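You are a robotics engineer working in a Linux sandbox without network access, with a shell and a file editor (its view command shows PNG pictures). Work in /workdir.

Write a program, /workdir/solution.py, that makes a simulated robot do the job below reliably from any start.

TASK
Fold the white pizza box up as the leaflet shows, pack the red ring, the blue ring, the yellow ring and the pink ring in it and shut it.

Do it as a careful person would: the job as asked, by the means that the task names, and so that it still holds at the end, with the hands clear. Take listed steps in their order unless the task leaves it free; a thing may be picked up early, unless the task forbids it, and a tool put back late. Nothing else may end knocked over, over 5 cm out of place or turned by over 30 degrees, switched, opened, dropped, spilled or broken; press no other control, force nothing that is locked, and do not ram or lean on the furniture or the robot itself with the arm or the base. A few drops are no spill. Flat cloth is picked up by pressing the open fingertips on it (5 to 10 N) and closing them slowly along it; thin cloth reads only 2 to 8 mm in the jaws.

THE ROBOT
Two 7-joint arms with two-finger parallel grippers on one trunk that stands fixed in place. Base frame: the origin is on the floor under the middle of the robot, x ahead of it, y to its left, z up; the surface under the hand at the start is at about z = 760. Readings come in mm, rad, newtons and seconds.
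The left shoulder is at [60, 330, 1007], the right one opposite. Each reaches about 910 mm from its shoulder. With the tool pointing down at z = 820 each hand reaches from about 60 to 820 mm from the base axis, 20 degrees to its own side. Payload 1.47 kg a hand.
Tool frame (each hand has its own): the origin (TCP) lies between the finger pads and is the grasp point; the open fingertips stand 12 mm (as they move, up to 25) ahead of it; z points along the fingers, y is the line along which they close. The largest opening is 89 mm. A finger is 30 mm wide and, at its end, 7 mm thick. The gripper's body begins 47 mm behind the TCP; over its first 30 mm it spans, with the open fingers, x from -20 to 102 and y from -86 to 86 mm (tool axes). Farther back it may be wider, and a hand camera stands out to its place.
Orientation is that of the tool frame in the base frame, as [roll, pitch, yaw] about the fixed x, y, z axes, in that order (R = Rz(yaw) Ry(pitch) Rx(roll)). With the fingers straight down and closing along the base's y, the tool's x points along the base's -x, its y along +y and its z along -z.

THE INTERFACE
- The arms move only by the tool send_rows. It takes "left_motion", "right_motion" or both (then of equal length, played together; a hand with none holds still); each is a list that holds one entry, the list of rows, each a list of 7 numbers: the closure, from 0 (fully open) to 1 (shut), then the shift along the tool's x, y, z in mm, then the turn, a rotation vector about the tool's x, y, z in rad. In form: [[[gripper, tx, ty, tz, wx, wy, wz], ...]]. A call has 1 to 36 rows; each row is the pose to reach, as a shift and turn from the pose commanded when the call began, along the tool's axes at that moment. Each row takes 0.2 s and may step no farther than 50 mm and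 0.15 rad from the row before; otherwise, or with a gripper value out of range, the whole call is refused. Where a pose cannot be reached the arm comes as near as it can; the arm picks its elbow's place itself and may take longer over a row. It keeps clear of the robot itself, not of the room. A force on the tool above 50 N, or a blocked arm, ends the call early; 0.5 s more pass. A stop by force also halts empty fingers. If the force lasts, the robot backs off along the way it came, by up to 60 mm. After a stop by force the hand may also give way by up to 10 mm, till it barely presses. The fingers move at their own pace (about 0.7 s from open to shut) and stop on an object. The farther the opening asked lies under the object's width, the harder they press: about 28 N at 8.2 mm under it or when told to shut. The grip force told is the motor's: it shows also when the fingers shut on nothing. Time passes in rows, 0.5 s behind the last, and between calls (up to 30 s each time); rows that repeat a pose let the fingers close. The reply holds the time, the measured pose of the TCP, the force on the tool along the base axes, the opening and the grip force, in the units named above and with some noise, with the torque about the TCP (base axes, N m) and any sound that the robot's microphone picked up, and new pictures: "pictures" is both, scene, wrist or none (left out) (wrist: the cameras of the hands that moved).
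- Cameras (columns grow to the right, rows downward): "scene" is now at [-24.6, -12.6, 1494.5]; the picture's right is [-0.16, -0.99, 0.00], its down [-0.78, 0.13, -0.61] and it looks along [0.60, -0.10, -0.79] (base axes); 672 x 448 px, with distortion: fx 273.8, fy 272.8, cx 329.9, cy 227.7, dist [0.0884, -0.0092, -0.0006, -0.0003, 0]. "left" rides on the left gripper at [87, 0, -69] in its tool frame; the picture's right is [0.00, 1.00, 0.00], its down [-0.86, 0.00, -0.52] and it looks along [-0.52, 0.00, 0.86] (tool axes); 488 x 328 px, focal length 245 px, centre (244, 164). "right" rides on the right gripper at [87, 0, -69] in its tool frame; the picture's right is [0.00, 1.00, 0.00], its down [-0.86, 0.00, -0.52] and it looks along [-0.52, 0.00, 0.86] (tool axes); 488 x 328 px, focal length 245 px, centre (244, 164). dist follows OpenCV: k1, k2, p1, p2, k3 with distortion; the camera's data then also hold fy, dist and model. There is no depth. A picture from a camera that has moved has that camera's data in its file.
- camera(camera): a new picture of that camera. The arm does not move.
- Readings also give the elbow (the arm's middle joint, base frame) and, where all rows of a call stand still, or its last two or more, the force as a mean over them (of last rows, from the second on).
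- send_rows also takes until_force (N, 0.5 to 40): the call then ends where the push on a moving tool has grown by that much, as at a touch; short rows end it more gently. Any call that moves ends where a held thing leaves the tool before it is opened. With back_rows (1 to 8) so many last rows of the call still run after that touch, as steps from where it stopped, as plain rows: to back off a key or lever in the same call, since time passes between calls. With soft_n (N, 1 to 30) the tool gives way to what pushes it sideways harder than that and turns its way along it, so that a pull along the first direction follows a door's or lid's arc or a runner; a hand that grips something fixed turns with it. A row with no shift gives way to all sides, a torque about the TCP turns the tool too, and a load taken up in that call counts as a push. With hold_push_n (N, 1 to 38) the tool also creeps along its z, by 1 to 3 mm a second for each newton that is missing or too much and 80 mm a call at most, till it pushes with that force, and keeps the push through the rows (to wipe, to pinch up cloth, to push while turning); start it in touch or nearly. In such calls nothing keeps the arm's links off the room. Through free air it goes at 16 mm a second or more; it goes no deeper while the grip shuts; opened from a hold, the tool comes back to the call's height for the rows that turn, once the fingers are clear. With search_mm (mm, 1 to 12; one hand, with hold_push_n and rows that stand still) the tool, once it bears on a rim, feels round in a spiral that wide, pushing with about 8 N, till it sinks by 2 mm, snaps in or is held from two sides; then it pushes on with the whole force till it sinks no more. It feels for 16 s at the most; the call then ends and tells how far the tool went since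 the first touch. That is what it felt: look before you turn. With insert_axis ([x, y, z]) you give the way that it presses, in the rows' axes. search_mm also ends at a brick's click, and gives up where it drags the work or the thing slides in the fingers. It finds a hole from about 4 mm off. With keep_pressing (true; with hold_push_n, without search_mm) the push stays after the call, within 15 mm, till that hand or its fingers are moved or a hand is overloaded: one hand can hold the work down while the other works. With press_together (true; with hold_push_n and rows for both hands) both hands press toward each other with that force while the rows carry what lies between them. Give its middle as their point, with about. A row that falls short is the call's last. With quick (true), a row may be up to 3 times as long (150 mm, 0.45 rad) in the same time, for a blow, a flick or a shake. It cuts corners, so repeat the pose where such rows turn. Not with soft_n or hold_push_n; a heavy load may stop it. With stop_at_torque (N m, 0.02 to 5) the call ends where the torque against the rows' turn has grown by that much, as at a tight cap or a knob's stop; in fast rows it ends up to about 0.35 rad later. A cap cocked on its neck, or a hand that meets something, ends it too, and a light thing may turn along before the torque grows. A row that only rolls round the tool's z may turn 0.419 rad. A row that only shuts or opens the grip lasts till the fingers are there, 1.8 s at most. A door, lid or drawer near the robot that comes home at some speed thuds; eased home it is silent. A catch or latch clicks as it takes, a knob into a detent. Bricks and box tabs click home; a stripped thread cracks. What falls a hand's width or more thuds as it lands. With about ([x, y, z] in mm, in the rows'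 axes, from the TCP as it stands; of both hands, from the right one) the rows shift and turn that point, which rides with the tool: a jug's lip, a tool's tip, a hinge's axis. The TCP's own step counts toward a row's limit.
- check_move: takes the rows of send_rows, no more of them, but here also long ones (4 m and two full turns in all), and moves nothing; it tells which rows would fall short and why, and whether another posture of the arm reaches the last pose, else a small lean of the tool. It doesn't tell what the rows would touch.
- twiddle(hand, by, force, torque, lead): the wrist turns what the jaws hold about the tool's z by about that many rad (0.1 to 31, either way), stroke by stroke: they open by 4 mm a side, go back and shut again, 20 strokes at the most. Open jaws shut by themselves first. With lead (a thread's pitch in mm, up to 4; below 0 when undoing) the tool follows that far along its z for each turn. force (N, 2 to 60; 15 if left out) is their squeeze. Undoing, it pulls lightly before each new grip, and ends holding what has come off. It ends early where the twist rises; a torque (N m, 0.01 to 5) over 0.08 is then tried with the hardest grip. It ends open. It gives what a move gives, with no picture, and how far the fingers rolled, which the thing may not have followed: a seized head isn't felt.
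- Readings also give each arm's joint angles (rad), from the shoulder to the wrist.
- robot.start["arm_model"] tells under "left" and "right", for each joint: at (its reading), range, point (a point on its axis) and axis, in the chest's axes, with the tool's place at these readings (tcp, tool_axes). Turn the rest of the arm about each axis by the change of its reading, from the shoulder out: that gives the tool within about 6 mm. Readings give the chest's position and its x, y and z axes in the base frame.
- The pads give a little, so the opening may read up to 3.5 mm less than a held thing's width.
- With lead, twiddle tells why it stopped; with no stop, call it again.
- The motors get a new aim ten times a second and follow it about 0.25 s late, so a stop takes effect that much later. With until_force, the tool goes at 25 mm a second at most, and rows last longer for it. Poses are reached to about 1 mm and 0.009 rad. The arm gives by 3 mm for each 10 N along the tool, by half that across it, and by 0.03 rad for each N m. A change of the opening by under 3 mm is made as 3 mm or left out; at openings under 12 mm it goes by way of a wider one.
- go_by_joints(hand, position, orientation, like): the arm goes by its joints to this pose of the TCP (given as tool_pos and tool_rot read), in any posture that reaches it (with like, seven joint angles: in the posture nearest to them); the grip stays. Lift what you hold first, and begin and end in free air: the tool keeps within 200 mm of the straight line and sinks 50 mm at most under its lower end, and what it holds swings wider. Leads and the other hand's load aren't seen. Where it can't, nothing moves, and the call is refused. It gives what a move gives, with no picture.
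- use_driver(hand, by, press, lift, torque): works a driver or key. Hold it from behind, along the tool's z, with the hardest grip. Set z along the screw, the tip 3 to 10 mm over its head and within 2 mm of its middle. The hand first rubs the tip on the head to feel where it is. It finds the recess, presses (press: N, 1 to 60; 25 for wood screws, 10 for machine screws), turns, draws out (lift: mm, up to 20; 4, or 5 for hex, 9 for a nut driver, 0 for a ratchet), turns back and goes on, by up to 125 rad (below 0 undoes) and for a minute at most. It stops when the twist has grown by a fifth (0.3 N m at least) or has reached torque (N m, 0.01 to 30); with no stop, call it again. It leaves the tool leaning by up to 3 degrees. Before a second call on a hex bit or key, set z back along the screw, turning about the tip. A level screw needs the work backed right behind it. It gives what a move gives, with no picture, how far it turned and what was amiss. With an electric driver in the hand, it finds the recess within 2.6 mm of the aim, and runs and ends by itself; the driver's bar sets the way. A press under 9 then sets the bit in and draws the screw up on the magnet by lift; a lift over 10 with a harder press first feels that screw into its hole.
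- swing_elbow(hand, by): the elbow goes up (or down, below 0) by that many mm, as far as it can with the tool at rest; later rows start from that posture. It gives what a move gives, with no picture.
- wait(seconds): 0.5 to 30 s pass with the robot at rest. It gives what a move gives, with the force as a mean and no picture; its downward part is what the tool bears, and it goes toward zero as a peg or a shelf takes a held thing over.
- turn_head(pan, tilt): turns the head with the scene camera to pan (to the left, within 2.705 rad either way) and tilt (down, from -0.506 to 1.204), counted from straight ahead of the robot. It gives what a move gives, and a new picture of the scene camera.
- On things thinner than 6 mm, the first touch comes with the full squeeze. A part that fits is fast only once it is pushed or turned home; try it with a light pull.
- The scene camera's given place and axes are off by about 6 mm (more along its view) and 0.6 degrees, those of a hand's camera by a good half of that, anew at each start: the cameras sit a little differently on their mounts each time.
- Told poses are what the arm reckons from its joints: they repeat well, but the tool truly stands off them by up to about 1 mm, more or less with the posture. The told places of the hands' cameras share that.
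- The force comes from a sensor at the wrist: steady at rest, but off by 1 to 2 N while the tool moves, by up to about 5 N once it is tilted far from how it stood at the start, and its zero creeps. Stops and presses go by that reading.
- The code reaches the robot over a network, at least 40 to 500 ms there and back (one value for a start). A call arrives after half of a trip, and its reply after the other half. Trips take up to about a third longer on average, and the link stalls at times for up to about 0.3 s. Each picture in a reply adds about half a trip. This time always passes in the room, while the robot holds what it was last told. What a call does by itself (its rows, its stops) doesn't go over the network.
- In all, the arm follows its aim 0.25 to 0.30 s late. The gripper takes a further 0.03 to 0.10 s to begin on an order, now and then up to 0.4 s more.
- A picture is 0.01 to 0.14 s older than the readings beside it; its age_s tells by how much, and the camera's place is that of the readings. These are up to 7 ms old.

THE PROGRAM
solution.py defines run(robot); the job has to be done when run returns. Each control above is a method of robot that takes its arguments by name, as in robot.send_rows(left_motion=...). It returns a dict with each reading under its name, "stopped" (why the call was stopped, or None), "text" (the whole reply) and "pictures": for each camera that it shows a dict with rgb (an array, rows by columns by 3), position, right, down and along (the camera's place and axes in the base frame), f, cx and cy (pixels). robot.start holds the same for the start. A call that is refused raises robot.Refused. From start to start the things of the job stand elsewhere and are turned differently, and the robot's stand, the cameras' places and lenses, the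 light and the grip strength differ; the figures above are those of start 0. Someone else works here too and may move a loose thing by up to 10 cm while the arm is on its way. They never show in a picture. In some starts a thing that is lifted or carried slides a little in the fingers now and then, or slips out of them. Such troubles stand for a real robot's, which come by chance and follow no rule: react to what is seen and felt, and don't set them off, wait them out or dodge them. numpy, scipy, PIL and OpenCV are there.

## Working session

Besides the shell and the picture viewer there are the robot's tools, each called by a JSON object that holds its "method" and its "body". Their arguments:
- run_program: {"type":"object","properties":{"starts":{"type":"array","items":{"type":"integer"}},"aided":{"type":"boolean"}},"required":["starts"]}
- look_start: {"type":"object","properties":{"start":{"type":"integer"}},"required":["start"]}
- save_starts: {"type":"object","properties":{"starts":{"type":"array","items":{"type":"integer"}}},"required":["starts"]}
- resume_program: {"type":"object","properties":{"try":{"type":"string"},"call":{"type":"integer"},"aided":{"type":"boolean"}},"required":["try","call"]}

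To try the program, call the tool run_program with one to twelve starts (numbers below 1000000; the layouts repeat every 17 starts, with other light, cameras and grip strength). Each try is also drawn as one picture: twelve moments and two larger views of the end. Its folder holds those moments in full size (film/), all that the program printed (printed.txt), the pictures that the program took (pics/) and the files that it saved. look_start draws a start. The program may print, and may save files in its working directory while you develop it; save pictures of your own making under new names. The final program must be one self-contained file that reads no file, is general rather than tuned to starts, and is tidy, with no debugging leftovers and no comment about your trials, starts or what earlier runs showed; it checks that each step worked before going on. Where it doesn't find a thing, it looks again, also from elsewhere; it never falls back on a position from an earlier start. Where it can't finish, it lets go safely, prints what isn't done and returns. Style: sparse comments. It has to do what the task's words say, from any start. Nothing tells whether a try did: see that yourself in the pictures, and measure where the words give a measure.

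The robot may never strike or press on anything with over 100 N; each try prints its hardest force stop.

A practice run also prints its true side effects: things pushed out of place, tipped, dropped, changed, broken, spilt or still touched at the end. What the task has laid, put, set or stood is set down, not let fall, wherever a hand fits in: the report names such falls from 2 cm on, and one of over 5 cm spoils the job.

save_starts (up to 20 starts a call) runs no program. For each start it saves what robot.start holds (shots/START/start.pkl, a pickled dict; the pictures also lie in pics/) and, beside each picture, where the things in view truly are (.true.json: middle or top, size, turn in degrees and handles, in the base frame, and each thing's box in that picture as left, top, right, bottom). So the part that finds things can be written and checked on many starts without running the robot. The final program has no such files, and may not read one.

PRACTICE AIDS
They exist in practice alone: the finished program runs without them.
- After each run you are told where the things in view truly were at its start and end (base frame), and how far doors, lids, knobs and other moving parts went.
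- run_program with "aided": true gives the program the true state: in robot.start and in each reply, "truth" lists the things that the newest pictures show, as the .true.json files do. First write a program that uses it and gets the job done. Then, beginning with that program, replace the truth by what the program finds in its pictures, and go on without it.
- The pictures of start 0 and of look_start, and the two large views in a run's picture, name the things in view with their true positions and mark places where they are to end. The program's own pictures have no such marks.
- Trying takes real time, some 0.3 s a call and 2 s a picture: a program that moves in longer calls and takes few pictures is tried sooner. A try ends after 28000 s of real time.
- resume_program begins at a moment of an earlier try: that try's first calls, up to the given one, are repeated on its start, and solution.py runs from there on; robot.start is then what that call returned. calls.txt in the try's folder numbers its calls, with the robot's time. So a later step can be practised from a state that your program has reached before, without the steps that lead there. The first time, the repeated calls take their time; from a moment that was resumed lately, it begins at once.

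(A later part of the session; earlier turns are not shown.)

```bash
cd /workdir; ls runs | tail -20; tail -40 runs/046_start42/log.txt; tail -20 runs/046_start42/calls.txt
```

```text
042_start29
042_start30
042_start31
042_start32
042_start33
043_start29
044_start29
045_start29
046_start34
046_start36
046_start37
046_start38
046_start39
046_start40
046_start41
046_start42
046_start43
046_start44
046_start46
046_start47
in -1.0 [122.0, 40.7, -0.6] [6.0, 0.2, -0.3]
up 7.5 3.4 [120.9, 41.1, 3.3] [8.8, -0.4, -0.8]
up 7.5 3.4 [115.7, 41.3, 17.2] [9.1, -1.0, -1.1]
in -1.0 [120.1, 40.5, -1.3] [4.0, -0.4, 2.4]
up 7.5 3.4 [116.4, 40.7, 11.0] [9.4, -0.9, -0.8]
over [4.1, 0.9, 9.2]
  loc l True 30 30 [1.6, 0.6, 0.5] err None at [527.6, 95.7, 2.3] 
   angle far wall 84 0.5 None
== fold the ears 111.0 48
  loc l True 47 47 [0.6, 0.5, 0.2] err None at [527.6, 94.9, 2.3] 
   angle near wall 86 0.5 None
   angle far wall 81 0.4 None
   angle far back ear 89 0.3 None
   angle near back ear 88 0.4 None
ASTRAY right [-10.9, -8.6, -28.1] [0.6, 0.2, -1.7]
hold [0.6, 25.7, 2.5] [2.3, -3.2, 31.2]
  loc r True 36 36 [0.7, 0.2, 0.2] err None at [529.9, 93.2, 2.2] 
  loc r True 52 52 [0.6, 0.2, 0.2] err None at [529.7, 93.8, 2.4] 
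   angle near wall 87 0.5 None
   angle far wall 82 0.5 None
   angle far front ear 89 0.5 None
   angle near front ear 86 0.5 None
== lock the front wall 178.7 76
in -0.3 [0.8, -176.9, -0.8] [0.2, -4.6, 1.4]
up 5.9 2.6 [0.6, -175.9, 8.0] [0.0, -7.0, -0.5]
up 5.9 2.6 [1.2, -157.8, 49.4] [-0.3, -5.6, 0.8]
in -0.3 [0.8, -175.7, -0.8] [-1.1, -6.2, 3.9]
up 5.9 2.6 [0.9, -156.4, 36.3] [-1.4, -6.8, 3.0]
ridge [30.4, -69.8, 37.7] [0.1, 1.6, 8.9] 24.5 4.0 
rock [29.1, -67.1, 8.8] [-2.9, -1.6, 1.0] 21.1 24.2 
rock [29.9, -72.8, 9.4] [-5.5, -6.1, 2.1] 9.2 22.8 
rock [30.7, -72.8, 7.0] [-4.5, -2.8, 8.0] 9.2 22.6 
rock [31.2, -72.6, 4.4] [-3.2, -2.5, 6.4] 9.2 22.5 
   note 101 ['heard: click, click']
rock [31.2, -72.5, 14.4] [-4.8, -4.0, 8.9] 9.5 27.2 
ASTRAY left [-10.1, 4.8, -22.4] [0.2, 0.1, -0.1]
== fold the wings and the tuck 251.9 107
  loc l True 94 94 [0.5, 0.2, 0.1] err None at [528.5, 99.2, 2.4] 
   note 112 ['stopped in row 8 (right hand): the arm was blocked (hand on something outside); the commanded pose is now the ']
GAVE UP the arm was stopped: stopped in row 8 (right hand): the arm was blocked (hand on something outside); the commanded pose is now the measured one
98 235.4 s send_rows
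99 237.6 s send_rows
100 240.0 s send_rows
101 242.2 s send_rows
102 244.0 s send_rows
103 245.0 s wait
104 246.2 s send_rows
105 248.0 s send_rows
106 248.9 s send_rows
107 251.9 s send_rows
108 252.0 s camera
109 254.4 s send_rows
110 256.6 s send_rows
111 259.2 s send_rows
112 261.9 s send_rows
113 263.7 s send_rows
114 264.5 s send_rows
115 265.9 s send_rows
116 266.7 s send_rows
117 268.1 s send_rows
```

```bash
cd /workdir; cat src/p4.py
```

```text
# ---- The job ----

FRONT = ['front wall', 'ridge', 'inner wall']
BACK = ['back wall', 'lid']
WINGS = ['near wing', 'far wing']
WALLS = ['near wall', 'far wall']
ABOVE = tool(0, 25, 180)
# The middle of the reach of both hands, about which the blank is sought.
WORKSPACE = np.array([550., 55, 0])


def square(u, v_low, v_high):
    corners = np.array([(-u, v_low, 0), (u, v_low, 0), (u, v_high, 0), (-u, v_high, 0)])
    return np.vstack([np.linspace(a, b, 25) for a, b in zip(corners, np.roll(corners, -1, 0))])


INSIDE, OUTSIDE = square(73, -68, 71.5), square(79, -79, 79)


def circle(middle):
    return middle + 20 * np.c_[(*sin_cos(np.arange(0, 360, 15)), np.zeros(24))]


def room(middle, phi, reach, obstacles):
    """How far the obstacle points stay off a ring and the fingers on it, whose backs are `reach` from its middle."""
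    x, y, _ = np.abs((obstacles - middle) @ turn('z', phi)).T
    return np.minimum(np.maximum(x - 16, y - reach), np.hypot(x, y) - 18).min()


def free_spot(packed):
    """A place in the box, and a turn of the hand, with room for another ring and the fingers."""
    obstacles = np.vstack([INSIDE, *map(circle, packed)])
    grid = [(u, v, phi) for u in range(-40, 41, 5) for v in range(-35, 46, 5) for phi in (0, -45, 45, -90)]
    corners = [(u, v, -45) for v in (30, -26) for u in (30, -30)]
    spots = corners + sorted(grid, key=lambda s: -np.hypot(*s[:2]))
    return max(spots, key=lambda s: min(1, room([*s[:2], 0], s[2], 40, obstacles)))


class Job:
    def __init__(self, robot):
        self.robot, self.arms = robot, Arms(robot)
        self.box, self.angles, self.mounts, self.pressing = WORKSPACE, {}, {}, {}
        self.anchors, self.snags = list(PANELS), []

    # Poses and readings in the box frame.

    def pose(self, at, R, grip, point=None):
        """The pose that brings the tool's `point` (else the fingertips) to `at`."""
        point = [0, 0, tip_reach(grip)] if point is None else point
        return to_base(np.asarray(at, float) - R @ point, self.box), turn('z', self.box[2]) @ R, grip

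    def where(self, hand, point=TIP):
        return to_box(self.arms.place(hand) + self.arms.axes(hand) @ point, self.box)

    def force(self, hand):
        return self.arms.force(hand) @ turn('z', self.box[2])

    def rise(self, hand, w):
        self.arms.move(hand, [(self.arms.aim[hand][0] + UP * max(0, w - self.where(hand)[2]), None, None)])

    def back_away(self, hand):
        p, R, _ = self.arms.aim[hand]
        self.arms.move(hand, [(p - 80 * R[:, 2], None, None)], 20)

    def touch(self, hand, pose, force=2):
        if not self.arms.move(hand, [pose], 1.5, until_force=force):
            raise Trouble('no surface was felt where one was expected')

    # Looking.

    def view(self, camera, reply=None):
        pic = (reply or self.arms.call('camera', camera=camera))['pictures'][camera]
        blockers = [sphere for hand in SIDE if hand != camera for sphere in self.arms.bulk(hand)]
        return View(camera, remounted(pic, self.mounts.get(camera, np.zeros(6))), blockers)

    def locate(self, hand):
        """Finds the box again from where the hand is, else from higher up. Returns the view."""
        for _ in range(3):
            view = self.view(hand)
            for span in (0, 20, 120):
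                guess = view.search(self.box, self.angles, self.anchors, span, span / 5) if span else self.box
                box, _, sure = fit([view], guess, self.angles, self.anchors)
                if sure:
                    self.box = box
                    return view
            self.rise(hand, self.where(hand)[2] + 45)
        raise Trouble('the box is not to be seen')

    def look(self, hand, v):
        self.arms.move(hand, [self.pose([0, v, 110], tool(90 * SIDE[hand]), 1)])
        return self.locate(hand)

    def measure(self, view, name, flaps=None):
        self.angles[name] = view.crease(self.box, self.angles, name, flaps or [name])
        log('   angle', name, self.angles[name], INFO['line'], view.T.get(name, {}).get('now'))  #D
        return self.angles[name]

    def find_blank(self):
        arms, start = self.arms, self.robot.start
        self.box = self.view('scene', start).search(self.box, {}, PANELS, 160, 12)
        first = self.view('left', start)
        for span in (24, 160, 160):
            arms.jump('left', self.pose([0, 130, 170], tool(90), 0))
            views = [self.view('left')]
            arms.jump('right', self.pose([-30, -190, 170], ABOVE, 0))
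            arms.move('left', [self.pose([-30, 70, 170], ABOVE, 0)])
            views += [self.view('right'), self.view('left')]
            self.box = views[-1].search(self.box, {}, PANELS, span, span / 8)
            for chosen in ([*views, first], views):
                box, mounts, sure = fit(chosen, self.box, {}, PANELS, calibrate=True)
                log('calibration', box, mounts, sure, INFO['hits'], INFO['seen'])  #D
                if sure:
                    self.box, self.mounts = box, mounts
                    return
        raise Trouble('the flat box is not to be seen')

    # Holding the box down.

    def hold(self, hand, at, R, push=30, slant=0.5):
        """Pins the box with the shut fingers. The slant toward the shoulder offsets the arm's own skid."""
        u, v, w = at
        self.arms.move(hand, [self.pose([u, v, 75], R, 1), self.pose([u, v, w + 10], R, 1)])
        self.touch(hand, self.pose([u, v, w - 8], R, 1), 3)
        if abs(self.where(hand)[2] - w) > 8:
            raise Trouble('the holding finger came down on something else')
        p, R, _ = self.arms.aim[hand]
        self.pressing[hand] = unit(slant * unit((shoulder(hand) - p) * [1, 1, 0]) - UP)
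        self.arms.move(hand, [(p, R, 1)] * 8, hold_push_n=push, keep_pressing=True,
                       insert_axis=(R.T @ self.pressing[hand]).tolist())
        log('hold', self.where(hand), self.force(hand))  #D

    def let_go(self, hand, w=80):
        if hand in self.pressing:
            back = self.arms.aim[hand][0] - 48 * self.pressing.pop(hand)
            self.arms.move(hand, [(back, None, None)] * 2, 10)
            self.arms.sync(hand)
        self.rise(hand, w)

    # Folding. Card springs back by about 40 %, so each crease is folded well past its angle and kept there a while.

    def pull_near(self, by):
        """Draws the blank toward the robot by its far edge, with both fingers of the left hand."""
        point = np.array([-15.3, 0, tip_reach(0.3)])

        def at(u, w):
            return self.pose([u, 36, w], tool(0, 12, 180), 0.3, point)

        self.arms.move('left', [at(135, 60), at(135, 7)])
        self.touch('left', at(135, -8))
        table = self.where('left', point)[2]
        self.arms.move('left', [at(128, table), at(124 - by, table)], 6)
        self.arms.move('left', [at(130 - by, table + 3), at(130 - by, 70)])
        self.box = np.r_[to_base([-by, 0, 0], self.box)[:2], self.box[2]]

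    def lift_flap(self, hand, hinge, out, length, phi, push, grip=0.2, first=27, bow=0, bent=False):
        """Presses a pad against a flat flap's edge and carries the edge up to `first` by friction.

        Two strokes before the last only loosen and crease the flap, so that its edge lies ever farther up the pad.
        Returns the pad's pose by radius and height, and by the flap's angle."""
        arms, out = self.arms, np.array([*out, 0.])
        R = tool(phi, 3.5 if grip < 0.3 else 5.5, azimuth(out))
        point = pad(R, grip, out)

        def at(r, w):
            return self.pose(np.array([*hinge, w]) + out * r, R, grip, point)

        def arc(a):
            s, c = sin_cos(a)
            if a > 90:
                return at((length - bow - 12) * c + 1.3 * s, 1.3 + (length - bow - 12) * s - 1.3 * c)
            bite = (depth + 2 * min(a / 24, 1)) * np.interp(a, [50, 80], [1, 0])
            r = length - bow * min(a / 24, 1)
            below = np.interp(a, [50, 85], [0.15 * length, 12]) if creased else 0
            return at((r - bite) * c + 1.3 * s, table - sink * bite / (depth + 2) + max(0, (r - 0.3 * bite) * s - below))

        def stroke(top):
            arms.move(hand, [arc(0)] * 2 + [arc(a) for a in steps(0, top, 3.5)])
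            log('up', depth, sink, self.where(hand, point), self.force(hand))  #D
            return self.force(hand) @ out > 2

        def start_over(top):
            w, r = length * np.array(sin_cos(top))
            arms.move(hand, [at(r - 2, 0.8 * w), at(length, 0.5 * w), at(length + 6, 0.4 * w), at(length + 6, table + 1)], 6)
            arms.move(hand, [at(length + 4, table - 0.5), arc(0)], 3)

        arms.move(hand, [at(length + 6, 65), at(length + 6, 14)])
        self.touch(hand, at(length + 6, -8))
        table = self.where(hand, point)[2]
        if table > 1.1:
            # The finger has met something beside the flap, and nudges it off with its back.
            log('nudge', table)  #D
            arms.move(hand, [at(length + r, w) for r, w in ((6, 16), (-2, 16), (-2, 5), (11, 5), (6, 5))], 5)
            self.touch(hand, at(length + 6, -8))
            table = self.where(hand, point)[2]
        depth, sink, creased = push / 1.6, 1.5, bent
        arms.move(hand, [at(length + 4, table - 0.5), arc(0)], 3)
        for _ in range(5):
            log('in', table, self.where(hand, point), self.force(hand))  #D
            if not creased:
                depth += np.clip((push - self.force(hand) @ out) / 1.6, -3, 4)
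                sink += np.clip((3.5 - self.force(hand)[2]) / 2, -1, 2.5)
                stroke(7)
                start_over(7)
            held = stroke(first)
            if bent or (held and creased):
                return at, arc
            creased = creased or held
            start_over(first)
        raise Trouble('a flap would not lift')

    def fold_flap(self, name, hinge, length, over, least, view_from, phi=90, grip=0.2, dwell=8):
        arms = self.arms
        for _ in range(3):
            bent = self.angles.get(name, 0) > 15
            at, arc = self.lift_flap('left', hinge, PANELS[name][2], length, phi, 9, grip, bent=bent)
            arms.move('left', [arc(a) for a in [*steps(27, 60, 5), *steps(60, over, 8)]])
            log('over', self.force('left'))  #D
            if dwell:
                arms.call('wait', seconds=dwell)
            slack, clear = (70, 0.4 * length + 8) if dwell else (40, length + 4)
            arms.move('left', [arc(a) for a in steps(over, slack, 12)] + [at(clear, 65)])
            self.angles[name] = least + 10
            self.anchors = [p for p in self.anchors if name not in (p, PANELS[p][0])]
            if self.measure(self.look('left', view_from), name) >= least:
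                return
        raise Trouble(f'the {name} would not stay up')

    def fold_ears(self, hand, sv):
        """Sweeps the shut fingers round behind each ear, sinking as they go so that the wall stays up."""
        def behind(su, a, w):
            s, c = sin_cos(a)
            along, normal = np.array([-su * s, sv * c, 0]), np.array([su * c, sv * s, 0])
            R = tool(90 * sv, 12 * max(0, -c) + 3 * max(0, s), azimuth(normal))
            corner = TIP + [-15.3, -np.sign(su * R[0, 1]) * 5.5 * np.clip(c / 0.3, -1, 1), 0]
            return self.pose(np.array([su * 76.5, sv * 73.3, w]) + 44 * along + 1.3 * normal, R, 1, corner)

        todo = {f'{side} {"back" if sv > 0 else "front"} ear': su for side, su in (('far', 1), ('near', -1))}
        for _ in range(3):
            for name, su in todo.items():
                self.arms.move(hand, [behind(su, -40, 70), behind(su, -40, 30)])
                self.arms.move(hand, [behind(su, a, np.interp(a, [60, 152], [30, 11])) for a in steps(-40, 152, 11)])
                self.arms.call('wait', seconds=4)
                self.arms.move(hand, [behind(su, a, 11) for a in steps(152, 70, 15)] + [behind(su, 70, 75)])
                self.angles[name] = 88
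            view = self.look(hand, 130 * sv)
            if min(self.measure(view, wall) for wall in WALLS) < 70:
                raise Trouble('a side wall came down again')
            todo = {name: su for name, su in todo.items() if self.measure(view, name) < 70}
            if not todo:
                return
        raise Trouble(f'the {" and the ".join(todo)} would not stay in')

    def fold_sides(self):
        if self.box[0] > 535:
            self.pull_near(min(70, self.box[0] - 515))
        R = tool(0, 25, -90)
        self.arms.move_both([self.pose([0, 130, 110], tool(90), 1)], [self.pose([0, -110, 110], R, 1)])
        self.locate('left')
        self.hold('right', (0, -45, CARD), R)
        self.locate('left')
        self.fold_flap('near wall', (-76.5, 40), 47.7, 157, 75, 130)
        self.fold_flap('far wall', (76.5, 40), 47.7, 162, 75, 130)

    def fold_corners(self):
        self.fold_ears('left', 1)
        self.let_go('right')
        R = tool(0, 30, 90)
        self.arms.move_both([self.pose([0, 100, 90], R, 1)], [self.pose([0, -130, 110], tool(-90), 1)])
        self.hold('left', (0, 25, CARD), R)
        self.anchors = FRONT
        self.locate('right')
        self.fold_ears('right', -1)

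    def crease_front(self):
        at, arc = self.lift_flap('right', (0, -76.5), (0, -1), 101, 0, 7, first=33, bow=2)
        self.arms.move('right', [arc(a) for a in steps(33, 90, 5)])
        back = [at(101 * c + 1.3, 101 * s - 13.7) for s, c in map(sin_cos, steps(90, 35, 10))]
        self.arms.move('right', [*back, at(95, 120)])
        peek(self, 'creased')  #D

    def over_front(self, v, w, lean, gap):
        """The open right hand over the front wall, with the tip of its inner pad at (v, w)."""
        R = tool(0, lean, -90)
        return self.pose([30, v, w], R, grip_for(gap), pad(R, grip_for(gap), [0, 1, 0]))

    def raise_front(self):
        """One finger tips the inner wall over the ears; the other comes to rest outside the front wall."""
        arms = self.arms
        arms.move('right', [self.over_front(-180, 110, 5, 50), self.over_front(-180, 48, 10, 50)])
        arms.move('right', [self.over_front(-83.5 - 80 * sin_cos(a)[1], 1.3 + 80 * sin_cos(a)[0],
                                            np.interp(a, [35, 90], [10, 35]), 50) for a in steps(35, 90, 8)])
        arms.move('right', [self.over_front(-72, 76, 35, 40), self.over_front(-65, 64, 35, 28)], 4)

    def roll_front(self):
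        """Creases the ridge first, leaving the wall slack so that the ears slip under it, then takes the inner wall down."""
        self.arms.move('right', [self.over_front(-65, w, 30, 23) for w in (55, 35)], 3)
        self.arms.call('wait', seconds=8)
        st(self, 'ridge')  #D
        self.arms.move('right', [self.over_front(-58, 30, 20, 21), self.over_front(-54, 8, 0, 24)], 3)

    def seat_tabs(self):
        """Pinches the double wall and rocks the hand, so that the tabs slide to their slots; then draws them down."""
        arms = self.arms

        def astride(width, w, grip, tilt=0):
            return self.pose([30, width / 2 - 78, w], turn('y', tilt) @ tool(0), grip)

        for rocked in range(12):
            st(self, 'rock')  #D
            width, w = arms.opening('right'), self.where('right')[2]
            if arms.clicks or width < 4:
                return
            if width < 12 and w < 7:
                let_go = [astride(width, height, grip_for(15)) for height in (w, w, 16)]
                arms.move('right', let_go + [astride(width, 16, 1)] * 3)
                w = 16
            w = w - min(6 + rocked / 3, 9) if width < 12 else min(w + 1.5, 12)
            arms.move('right', [astride(max(9, width - 5), w, 1, tilt) for tilt in (3, 6, 3, 0, -3, -6, -3, 0)])

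    def lock_front(self):
        arms = self.arms
        self.crease_front()
        self.raise_front()
        self.roll_front()
        arms.move('right', [self.pose([30, -68, 10], tool(0), 1)] * 4)
        self.seat_tabs()
        self.let_go('left')
        for push in (28, 38):
            if not arms.clicks:
                self.hold('left', (-45, -71, 53), tool(78, 30, 155), push, 0.3)
                self.seat_tabs()
                self.let_go('left')
        arms.move('right', [self.over_front(-55, 10, 0, 23)] * 2 + [self.over_front(-55, 45, 20, 25)], 8)
        self.rise('right', 80)
        if not arms.clicks:
            raise Trouble('the tabs did not click home')
        arms.move('left', [self.pose([0, 260, 110], tool(90), 1)])
        self.angles.update({'front wall': 90, 'ridge': 80, 'inner wall': 100, 'near wall': 89, 'far wall': 89})

    def fold_lid_flaps(self):
        R = tool(0, 19, -100)
        self.anchors = [*BACK, *WINGS, 'tuck']
        self.locate('left')
        self.arms.move('right', [self.pose([0, 100, 90], R, 1)])
        self.hold('right', (0, 140, CARD), R)
        self.locate('left')
        self.fold_flap('near wing', (-70.5, 222), 40.5, 157, 84, 260)
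        self.fold_flap('far wing', (70.5, 222), 40.5, 164, 84, 260)
        self.anchors += WINGS
        self.fold_flap('tuck', (20, 267), 38, 110, 35, 260, phi=0, grip=0.5, dwell=0)
        self.let_go('right')

    def behind_lid(self, a):
        """The shut fingers on the outer face of the lid, which stands at `a` from the table."""
        s, c = sin_cos(a)
        hinge, r = ([76.5, 1.3], 170) if a <= 90 else ([76.5, 49], np.interp(a, [90, 130], [122, 95]))
        v, w = hinge + r * np.array([c, s]) + 1.3 * np.array([s, -c])
        return self.on_lid(a, v, w)

    def on_lid(self, a, v, w):
        R = tool(0, np.interp(a, [90, 170], [45, 30]), 90)
        return self.pose([0, v, w], R, 1, TIP + [0, np.interp(a, [120, 150], [-5.5, 5.5]) * np.sign(R[1, 1]), 0])

    def lift_by_wing(self):
        """Lifts the lid far enough for a finger to get under it. Returns whether the wing stayed in the grip."""
        arms, start = self.arms, self.angles.get('back wall', 0)

        def at(a, grip, back=0):
            R = turn('x', a + 8 * min(1, a / 15)) @ tool(90, 35, 90)
            return self.pose(turn('x', a) @ [-71.5, 135, 15] + [0, 76.5, 1.3], R, grip, [0, 0, 25 + back])

        above = self.pose([-71.5, 250, 90 + 2 * start], tool(90, 35, 90), 0.6)
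        arms.move('left', [above, at(start, 0.6, 35), at(start, 0.6)])
        arms.move('left', [at(start, 1)] * 4)
        arms.move('left', [at(a, 1) for a in steps(start, 52, 5)])
        held = arms.opening('left') > 1.5
        log('raised', arms.opening('left'), self.force('left'))  #D
        arms.call('wait', seconds=2)
        arms.move('left', [at(a, 1) for a in steps(52, 27, 6)])
        arms.move('left', [at(27, 0.6)] * 3 + [at(27, 0.6, 50)])
        return held

    def get_behind_lid(self):
        R = tool(0, 45, 90)
        self.arms.move('left', [self.pose([-40, 300, 150], tool(45, 30, 90), 1), self.pose([0, 310, 70], R, 1),
                                self.pose([0, 290, 25], R, 1), self.behind_lid(7)])

    def raise_lid(self):
        arms = self.arms
        self.anchors = [*WALLS, 'front wall', 'ridge']
        for _ in range(3):
            self.hold('right', (20, 5, CARD), tool(0, 22, -90))
            if self.lift_by_wing():
                self.get_behind_lid()
                arms.move('left', [self.behind_lid(a) for a in steps(7, 90, 5)])
                arms.call('wait', seconds=3)
                arms.move('left', [self.behind_lid(a) for a in steps(90, 20, 8)])
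                self.angles['back wall'] = 38
            self.let_go('right')
            if self.measure(self.look_into_box(), 'back wall', WINGS) >= 20:
                return
            self.back_away('left')
        raise Trouble('the lid stayed down')

    # Packing.

    def look_into_box(self):
        self.rise('right', 80)
        self.arms.move('right', [self.pose([-30, -10, 130], ABOVE, 1)])
        return self.locate('right')

    def review(self, rings, packed, strict):
        """Where the packed rings lie. If `strict`, one that fell in or lies in a flap's way has to be laid anew."""
        seen = self.look_into_box().rings(self.box, 60)
        rings.update(seen)
        places = {colour: to_box(p, self.box) for colour, p in seen.items() if colour in packed or not strict}
        log('in box', places)  #D
        low, high = ([-48, -42], [48, 60]) if strict else (-62, 62)
        return {colour: p for colour, p in places.items() if np.all((low < p[:2]) & (p[:2] < high))}

    def find_ring(self, colour, rings):
        """Looks over the table from one place after another, noting in `rings` every ring that shows."""
        for i, (u, v) in enumerate(((30, -280), (-80, -260), (110, -220), (-120, -60), (110, -60), (0, -30))):
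            self.rise('right', 80)
            self.arms.move('right', [self.pose([u, v, 190], tool(0, 12, 180), 1)])
            if i == 0:
                self.arms.square_shoulder('right')
            rings.update(self.view('right').rings(to_base([0, -150, 0], self.box), 330))
            if colour in rings:
                return
        raise Trouble(f'the {colour} ring is not to be seen')

    def grasp_axes(self, view, ring, others):
        """The way to turn the hand so that its fingers come down clear of everything, and not where they failed before."""
        obstacles = [to_base(np.vstack([INSIDE, OUTSIDE]), self.box), *map(circle, others), *self.snags]
        if ring[2] < TABLE + 16 + BOARD:
            obstacles.append(view.board_beside(ring))
        obstacles = np.vstack(obstacles)
        return tool(max(sorted(range(-90, 90, 15), key=abs), key=lambda phi: min(6, room(ring, phi, 44, obstacles))))

    def holds_ring(self):
        return 12 < self.arms.opening('right') < 50 and self.arms.last['right_grasp_force'] > 5

    def pick(self, colour, rings):
        """Grips the ring where it is now seen. Returns whether that worked."""
        arms, ring, R = self.arms, rings[colour], tool(0)
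        self.rise('right', 80)
        for height in (110, 60):
            arms.move('right', [(ring + UP * height, R, 0.3)])
            view = self.view('right')
            seen = view.rings(ring, 130)
            log(colour, height, seen.get(colour), TRUTH.get(colour + ' ring', {}).get('centre'))  #D
            rings.pop(colour, None)
            rings.update(seen)
            if colour not in seen or np.linalg.norm((seen[colour] - ring)[:2]) > 15:
                return False
            ring = rings.pop(colour)
            R = self.grasp_axes(view, ring, rings.values())
        arms.move('right', [(ring + UP * 60, R, 0.3)])
        arms.move('right', [(ring + UP * h, R, 0.3) for h in [*steps(60, 14, 4), *steps(14, 1, 1.5)]], until_force=2)
        depth = ring[2] - TABLE - self.where('right', [0, 0, tip_reach(0.3)])[2]
        if depth > -8:
            eased = arms.aim['right'][0] + UP * (6 + max(0, depth - 17))
            arms.move('right', [(eased, None, None)] * 2 + [(None, None, 1)] * 4)
        log('grip', azimuth(R[:, 0]), depth, self.where('right'), arms.opening('right'), arms.last['right_grasp_force'])  #D
        if not self.holds_ring():
            self.snags.append(ring + np.outer([-35, 35], R[:, 1]))
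        return self.holds_ring()

    def carry(self, u, v, phi):
        arms, gripped_at = self.arms, self.where('right')[2]
        high = max(68, gripped_at + 55)
        lifted = arms.aim['right'][0] + UP * (high - gripped_at), None, None
        arms.move('right', [lifted, *(self.pose([u, v, w], tool(phi), 1) for w in (high, high - 40))], 30, carrying=True)
        if not self.holds_ring():
            raise Trouble('a ring slipped from the fingers')

    def set_down(self):
        """Lowers a held ring until it rests, and leaves it there."""
        arms = self.arms
        if self.holds_ring():
            arms.move('right', [(arms.aim['right'][0] - UP * (self.where('right')[2] + 3), None, None)], 2, until_force=2)
            log('set', self.where('right'), self.force('right'), arms.opening('right'))  #D
        if arms.aim['right'][2] == 1 and arms.opening('right') > 1.5:
            arms.move('right', [(None, None, grip_for(arms.opening('right') + 10))] * 2)
        self.rise('right', 80)

    def pack(self):
        rings, packed = {}, {}
        for attempt in range(24):
            colour = next((c for c in RINGS if c not in packed), None)
            if colour is None:
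                packed = self.review(rings, packed, attempt < 14)
                if len(packed) == len(RINGS):
                    return
                continue
            if colour not in rings:
                self.find_ring(colour, rings)
            try:
                if self.pick(colour, rings):
                    u, v, phi = free_spot(packed.values())
                    self.carry(u, v, phi)
                    self.set_down()
                    packed[colour] = np.array([u, v, 0])
                    continue
            except Trouble as trouble:
                print(f'Trying the {colour} ring again: {trouble}.')
                log('TROUBLE', trouble)  #D
            self.set_down()
            if colour not in rings:
                packed = self.review(rings, packed, attempt < 14)
        raise Trouble('not all rings could be packed')

    # Shutting.

    def over_lid(self, a, lever):
        """The shut fingers on the closing lid, `lever` in front of the back wall."""
        s, c = sin_cos(a)
        return self.on_lid(a, 76.5 - lever + 1.3 * s, 49 - lever * s / c - 1.3 * c)

    def lower_lid(self):
        """The left hand brings the lid down while the right one turns the tuck in behind the front wall."""
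        arms = self.arms

        def face(v, w, lean=0):
            return self.pose([0, v, w], tool(-90, lean, -90), 1, TIP - [15.3, 0, 0])

        self.hold('right', (0, -70, 50), tool(0, 24, -90), push=22, slant=0.3)
        arms.move('left', [self.behind_lid(a) for a in [*steps(20, 90, 6), *steps(90, 130, 4)]])
        self.let_go('right', 70)
        arms.move('right', [face(-115, 90)])
        arms.move('left', [self.over_lid(a, 61) for a in steps(130, 153, 3)])
        self.angles.update({'back wall': 90, 'lid': 60})
        before = self.box
        self.locate('right')
        lever = 61 + to_box([*self.box[:2], 0], before)[1]
        log('lever', lever, self.force('left'))  #D
        arms.move('left', [self.over_lid(153, lever)], 3)
        arms.move('right', [face(-92, 90), face(-82, 78), face(-74, 68), face(-66, 62, 5), face(-58, 58, 10)], 3)
        peek(self, 'pushed', 'right')  #D
        arms.move('left', [self.over_lid(a, lever) for a in steps(153, 167, 1.5)])
        log('167', self.force('left'), self.force('right'))  #D
        arms.play({'left': [self.over_lid(a, lever) for a in np.linspace(168, 173, 6)],
                   'right': [face(v, 58, 10) for v in np.linspace(-59, -65, 6)]})
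        log('173', self.force('left'), self.force('right'))  #D
        peek(self, '173', 'right')  #D
        arms.move('right', [face(-78, 60, 10)], 4)
        arms.move('left', [self.over_lid(a, lever) for a in steps(173, 185, 2)])
        log('185', self.force('left'), self.where('left'))  #D
        arms.move('right', [face(-115, 90)])

    def press_lid(self):
        self.arms.move('right', [self.pose([0, -160, 130], tool(0), 1)])
        self.arms.move('left', [self.on_lid(180, -30, w) for w in (130, 75)])
        self.touch('left', self.on_lid(180, -30, 38), 10)

    def shut_lid(self):
        arms = self.arms
        self.lower_lid()
        for attempt in range(3):
            arms.move('left', [(arms.aim['left'][0] + step, None, None) for step in ([0, 8, 5], [0, 20, 60])], 8)
            arms.move('left', [self.pose([0, 260, 160], tool(0, 20, 90), 1)])
            self.angles.update({'back wall': 88, 'lid': 93, 'tuck': 85})
            view = self.look_into_box()
            shut = view.lid_is_shut(self.box)
            log('shut', shut, np.array(INFO['slit']))  #D
            if shut and all(view.crease(self.box, self.angles, wall, [wall]) > 80 for wall in WALLS):
                return
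            if attempt < 2 and len(view.rings(self.box, 60)) > 2:
                self.get_behind_lid()
                self.lower_lid()
            elif attempt < 2:
                self.press_lid()
        raise Trouble('the lid would not stay shut with its flaps inside')

    def clear_hands(self):
        arms = self.arms
        if self.holds_ring():
            self.set_down()
        for hand in ('right', 'left'):
            if arms.opening(hand) > 1.5:
                arms.move(hand, [(None, None, grip_for(min(88, arms.opening(hand) + 15)))] * 3)
            self.let_go(hand, 0)
            self.back_away(hand)


def run(robot):
    job = Job(robot)
    todo = [('find the blank', job.find_blank), ('fold the side walls', job.fold_sides), ('fold the ears', job.fold_corners),
            ('lock the front wall', job.lock_front), ('fold the wings and the tuck', job.fold_lid_flaps),
            ('raise the lid', job.raise_lid), ('pack the rings', job.pack), ('shut the lid', job.shut_lid)]
    todo = resume(job, todo)  #D
    try:
        while todo:
            log('==', todo[0][0], job.arms.last['t'], NCALL[0])  #D
            todo[0][1]()
            todo.pop(0)
    except (Trouble, robot.Refused) as trouble:
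        print(f'Gave up: {trouble}. Not done: {", ".join(name for name, _ in todo)}.')
        log('GAVE UP', trouble)  #D
    try:
        job.clear_hands()
    except (Trouble, robot.Refused) as trouble:
        print(f'The hands could not be taken clear: {trouble}.')
    peek(job, 'end')  #D
```

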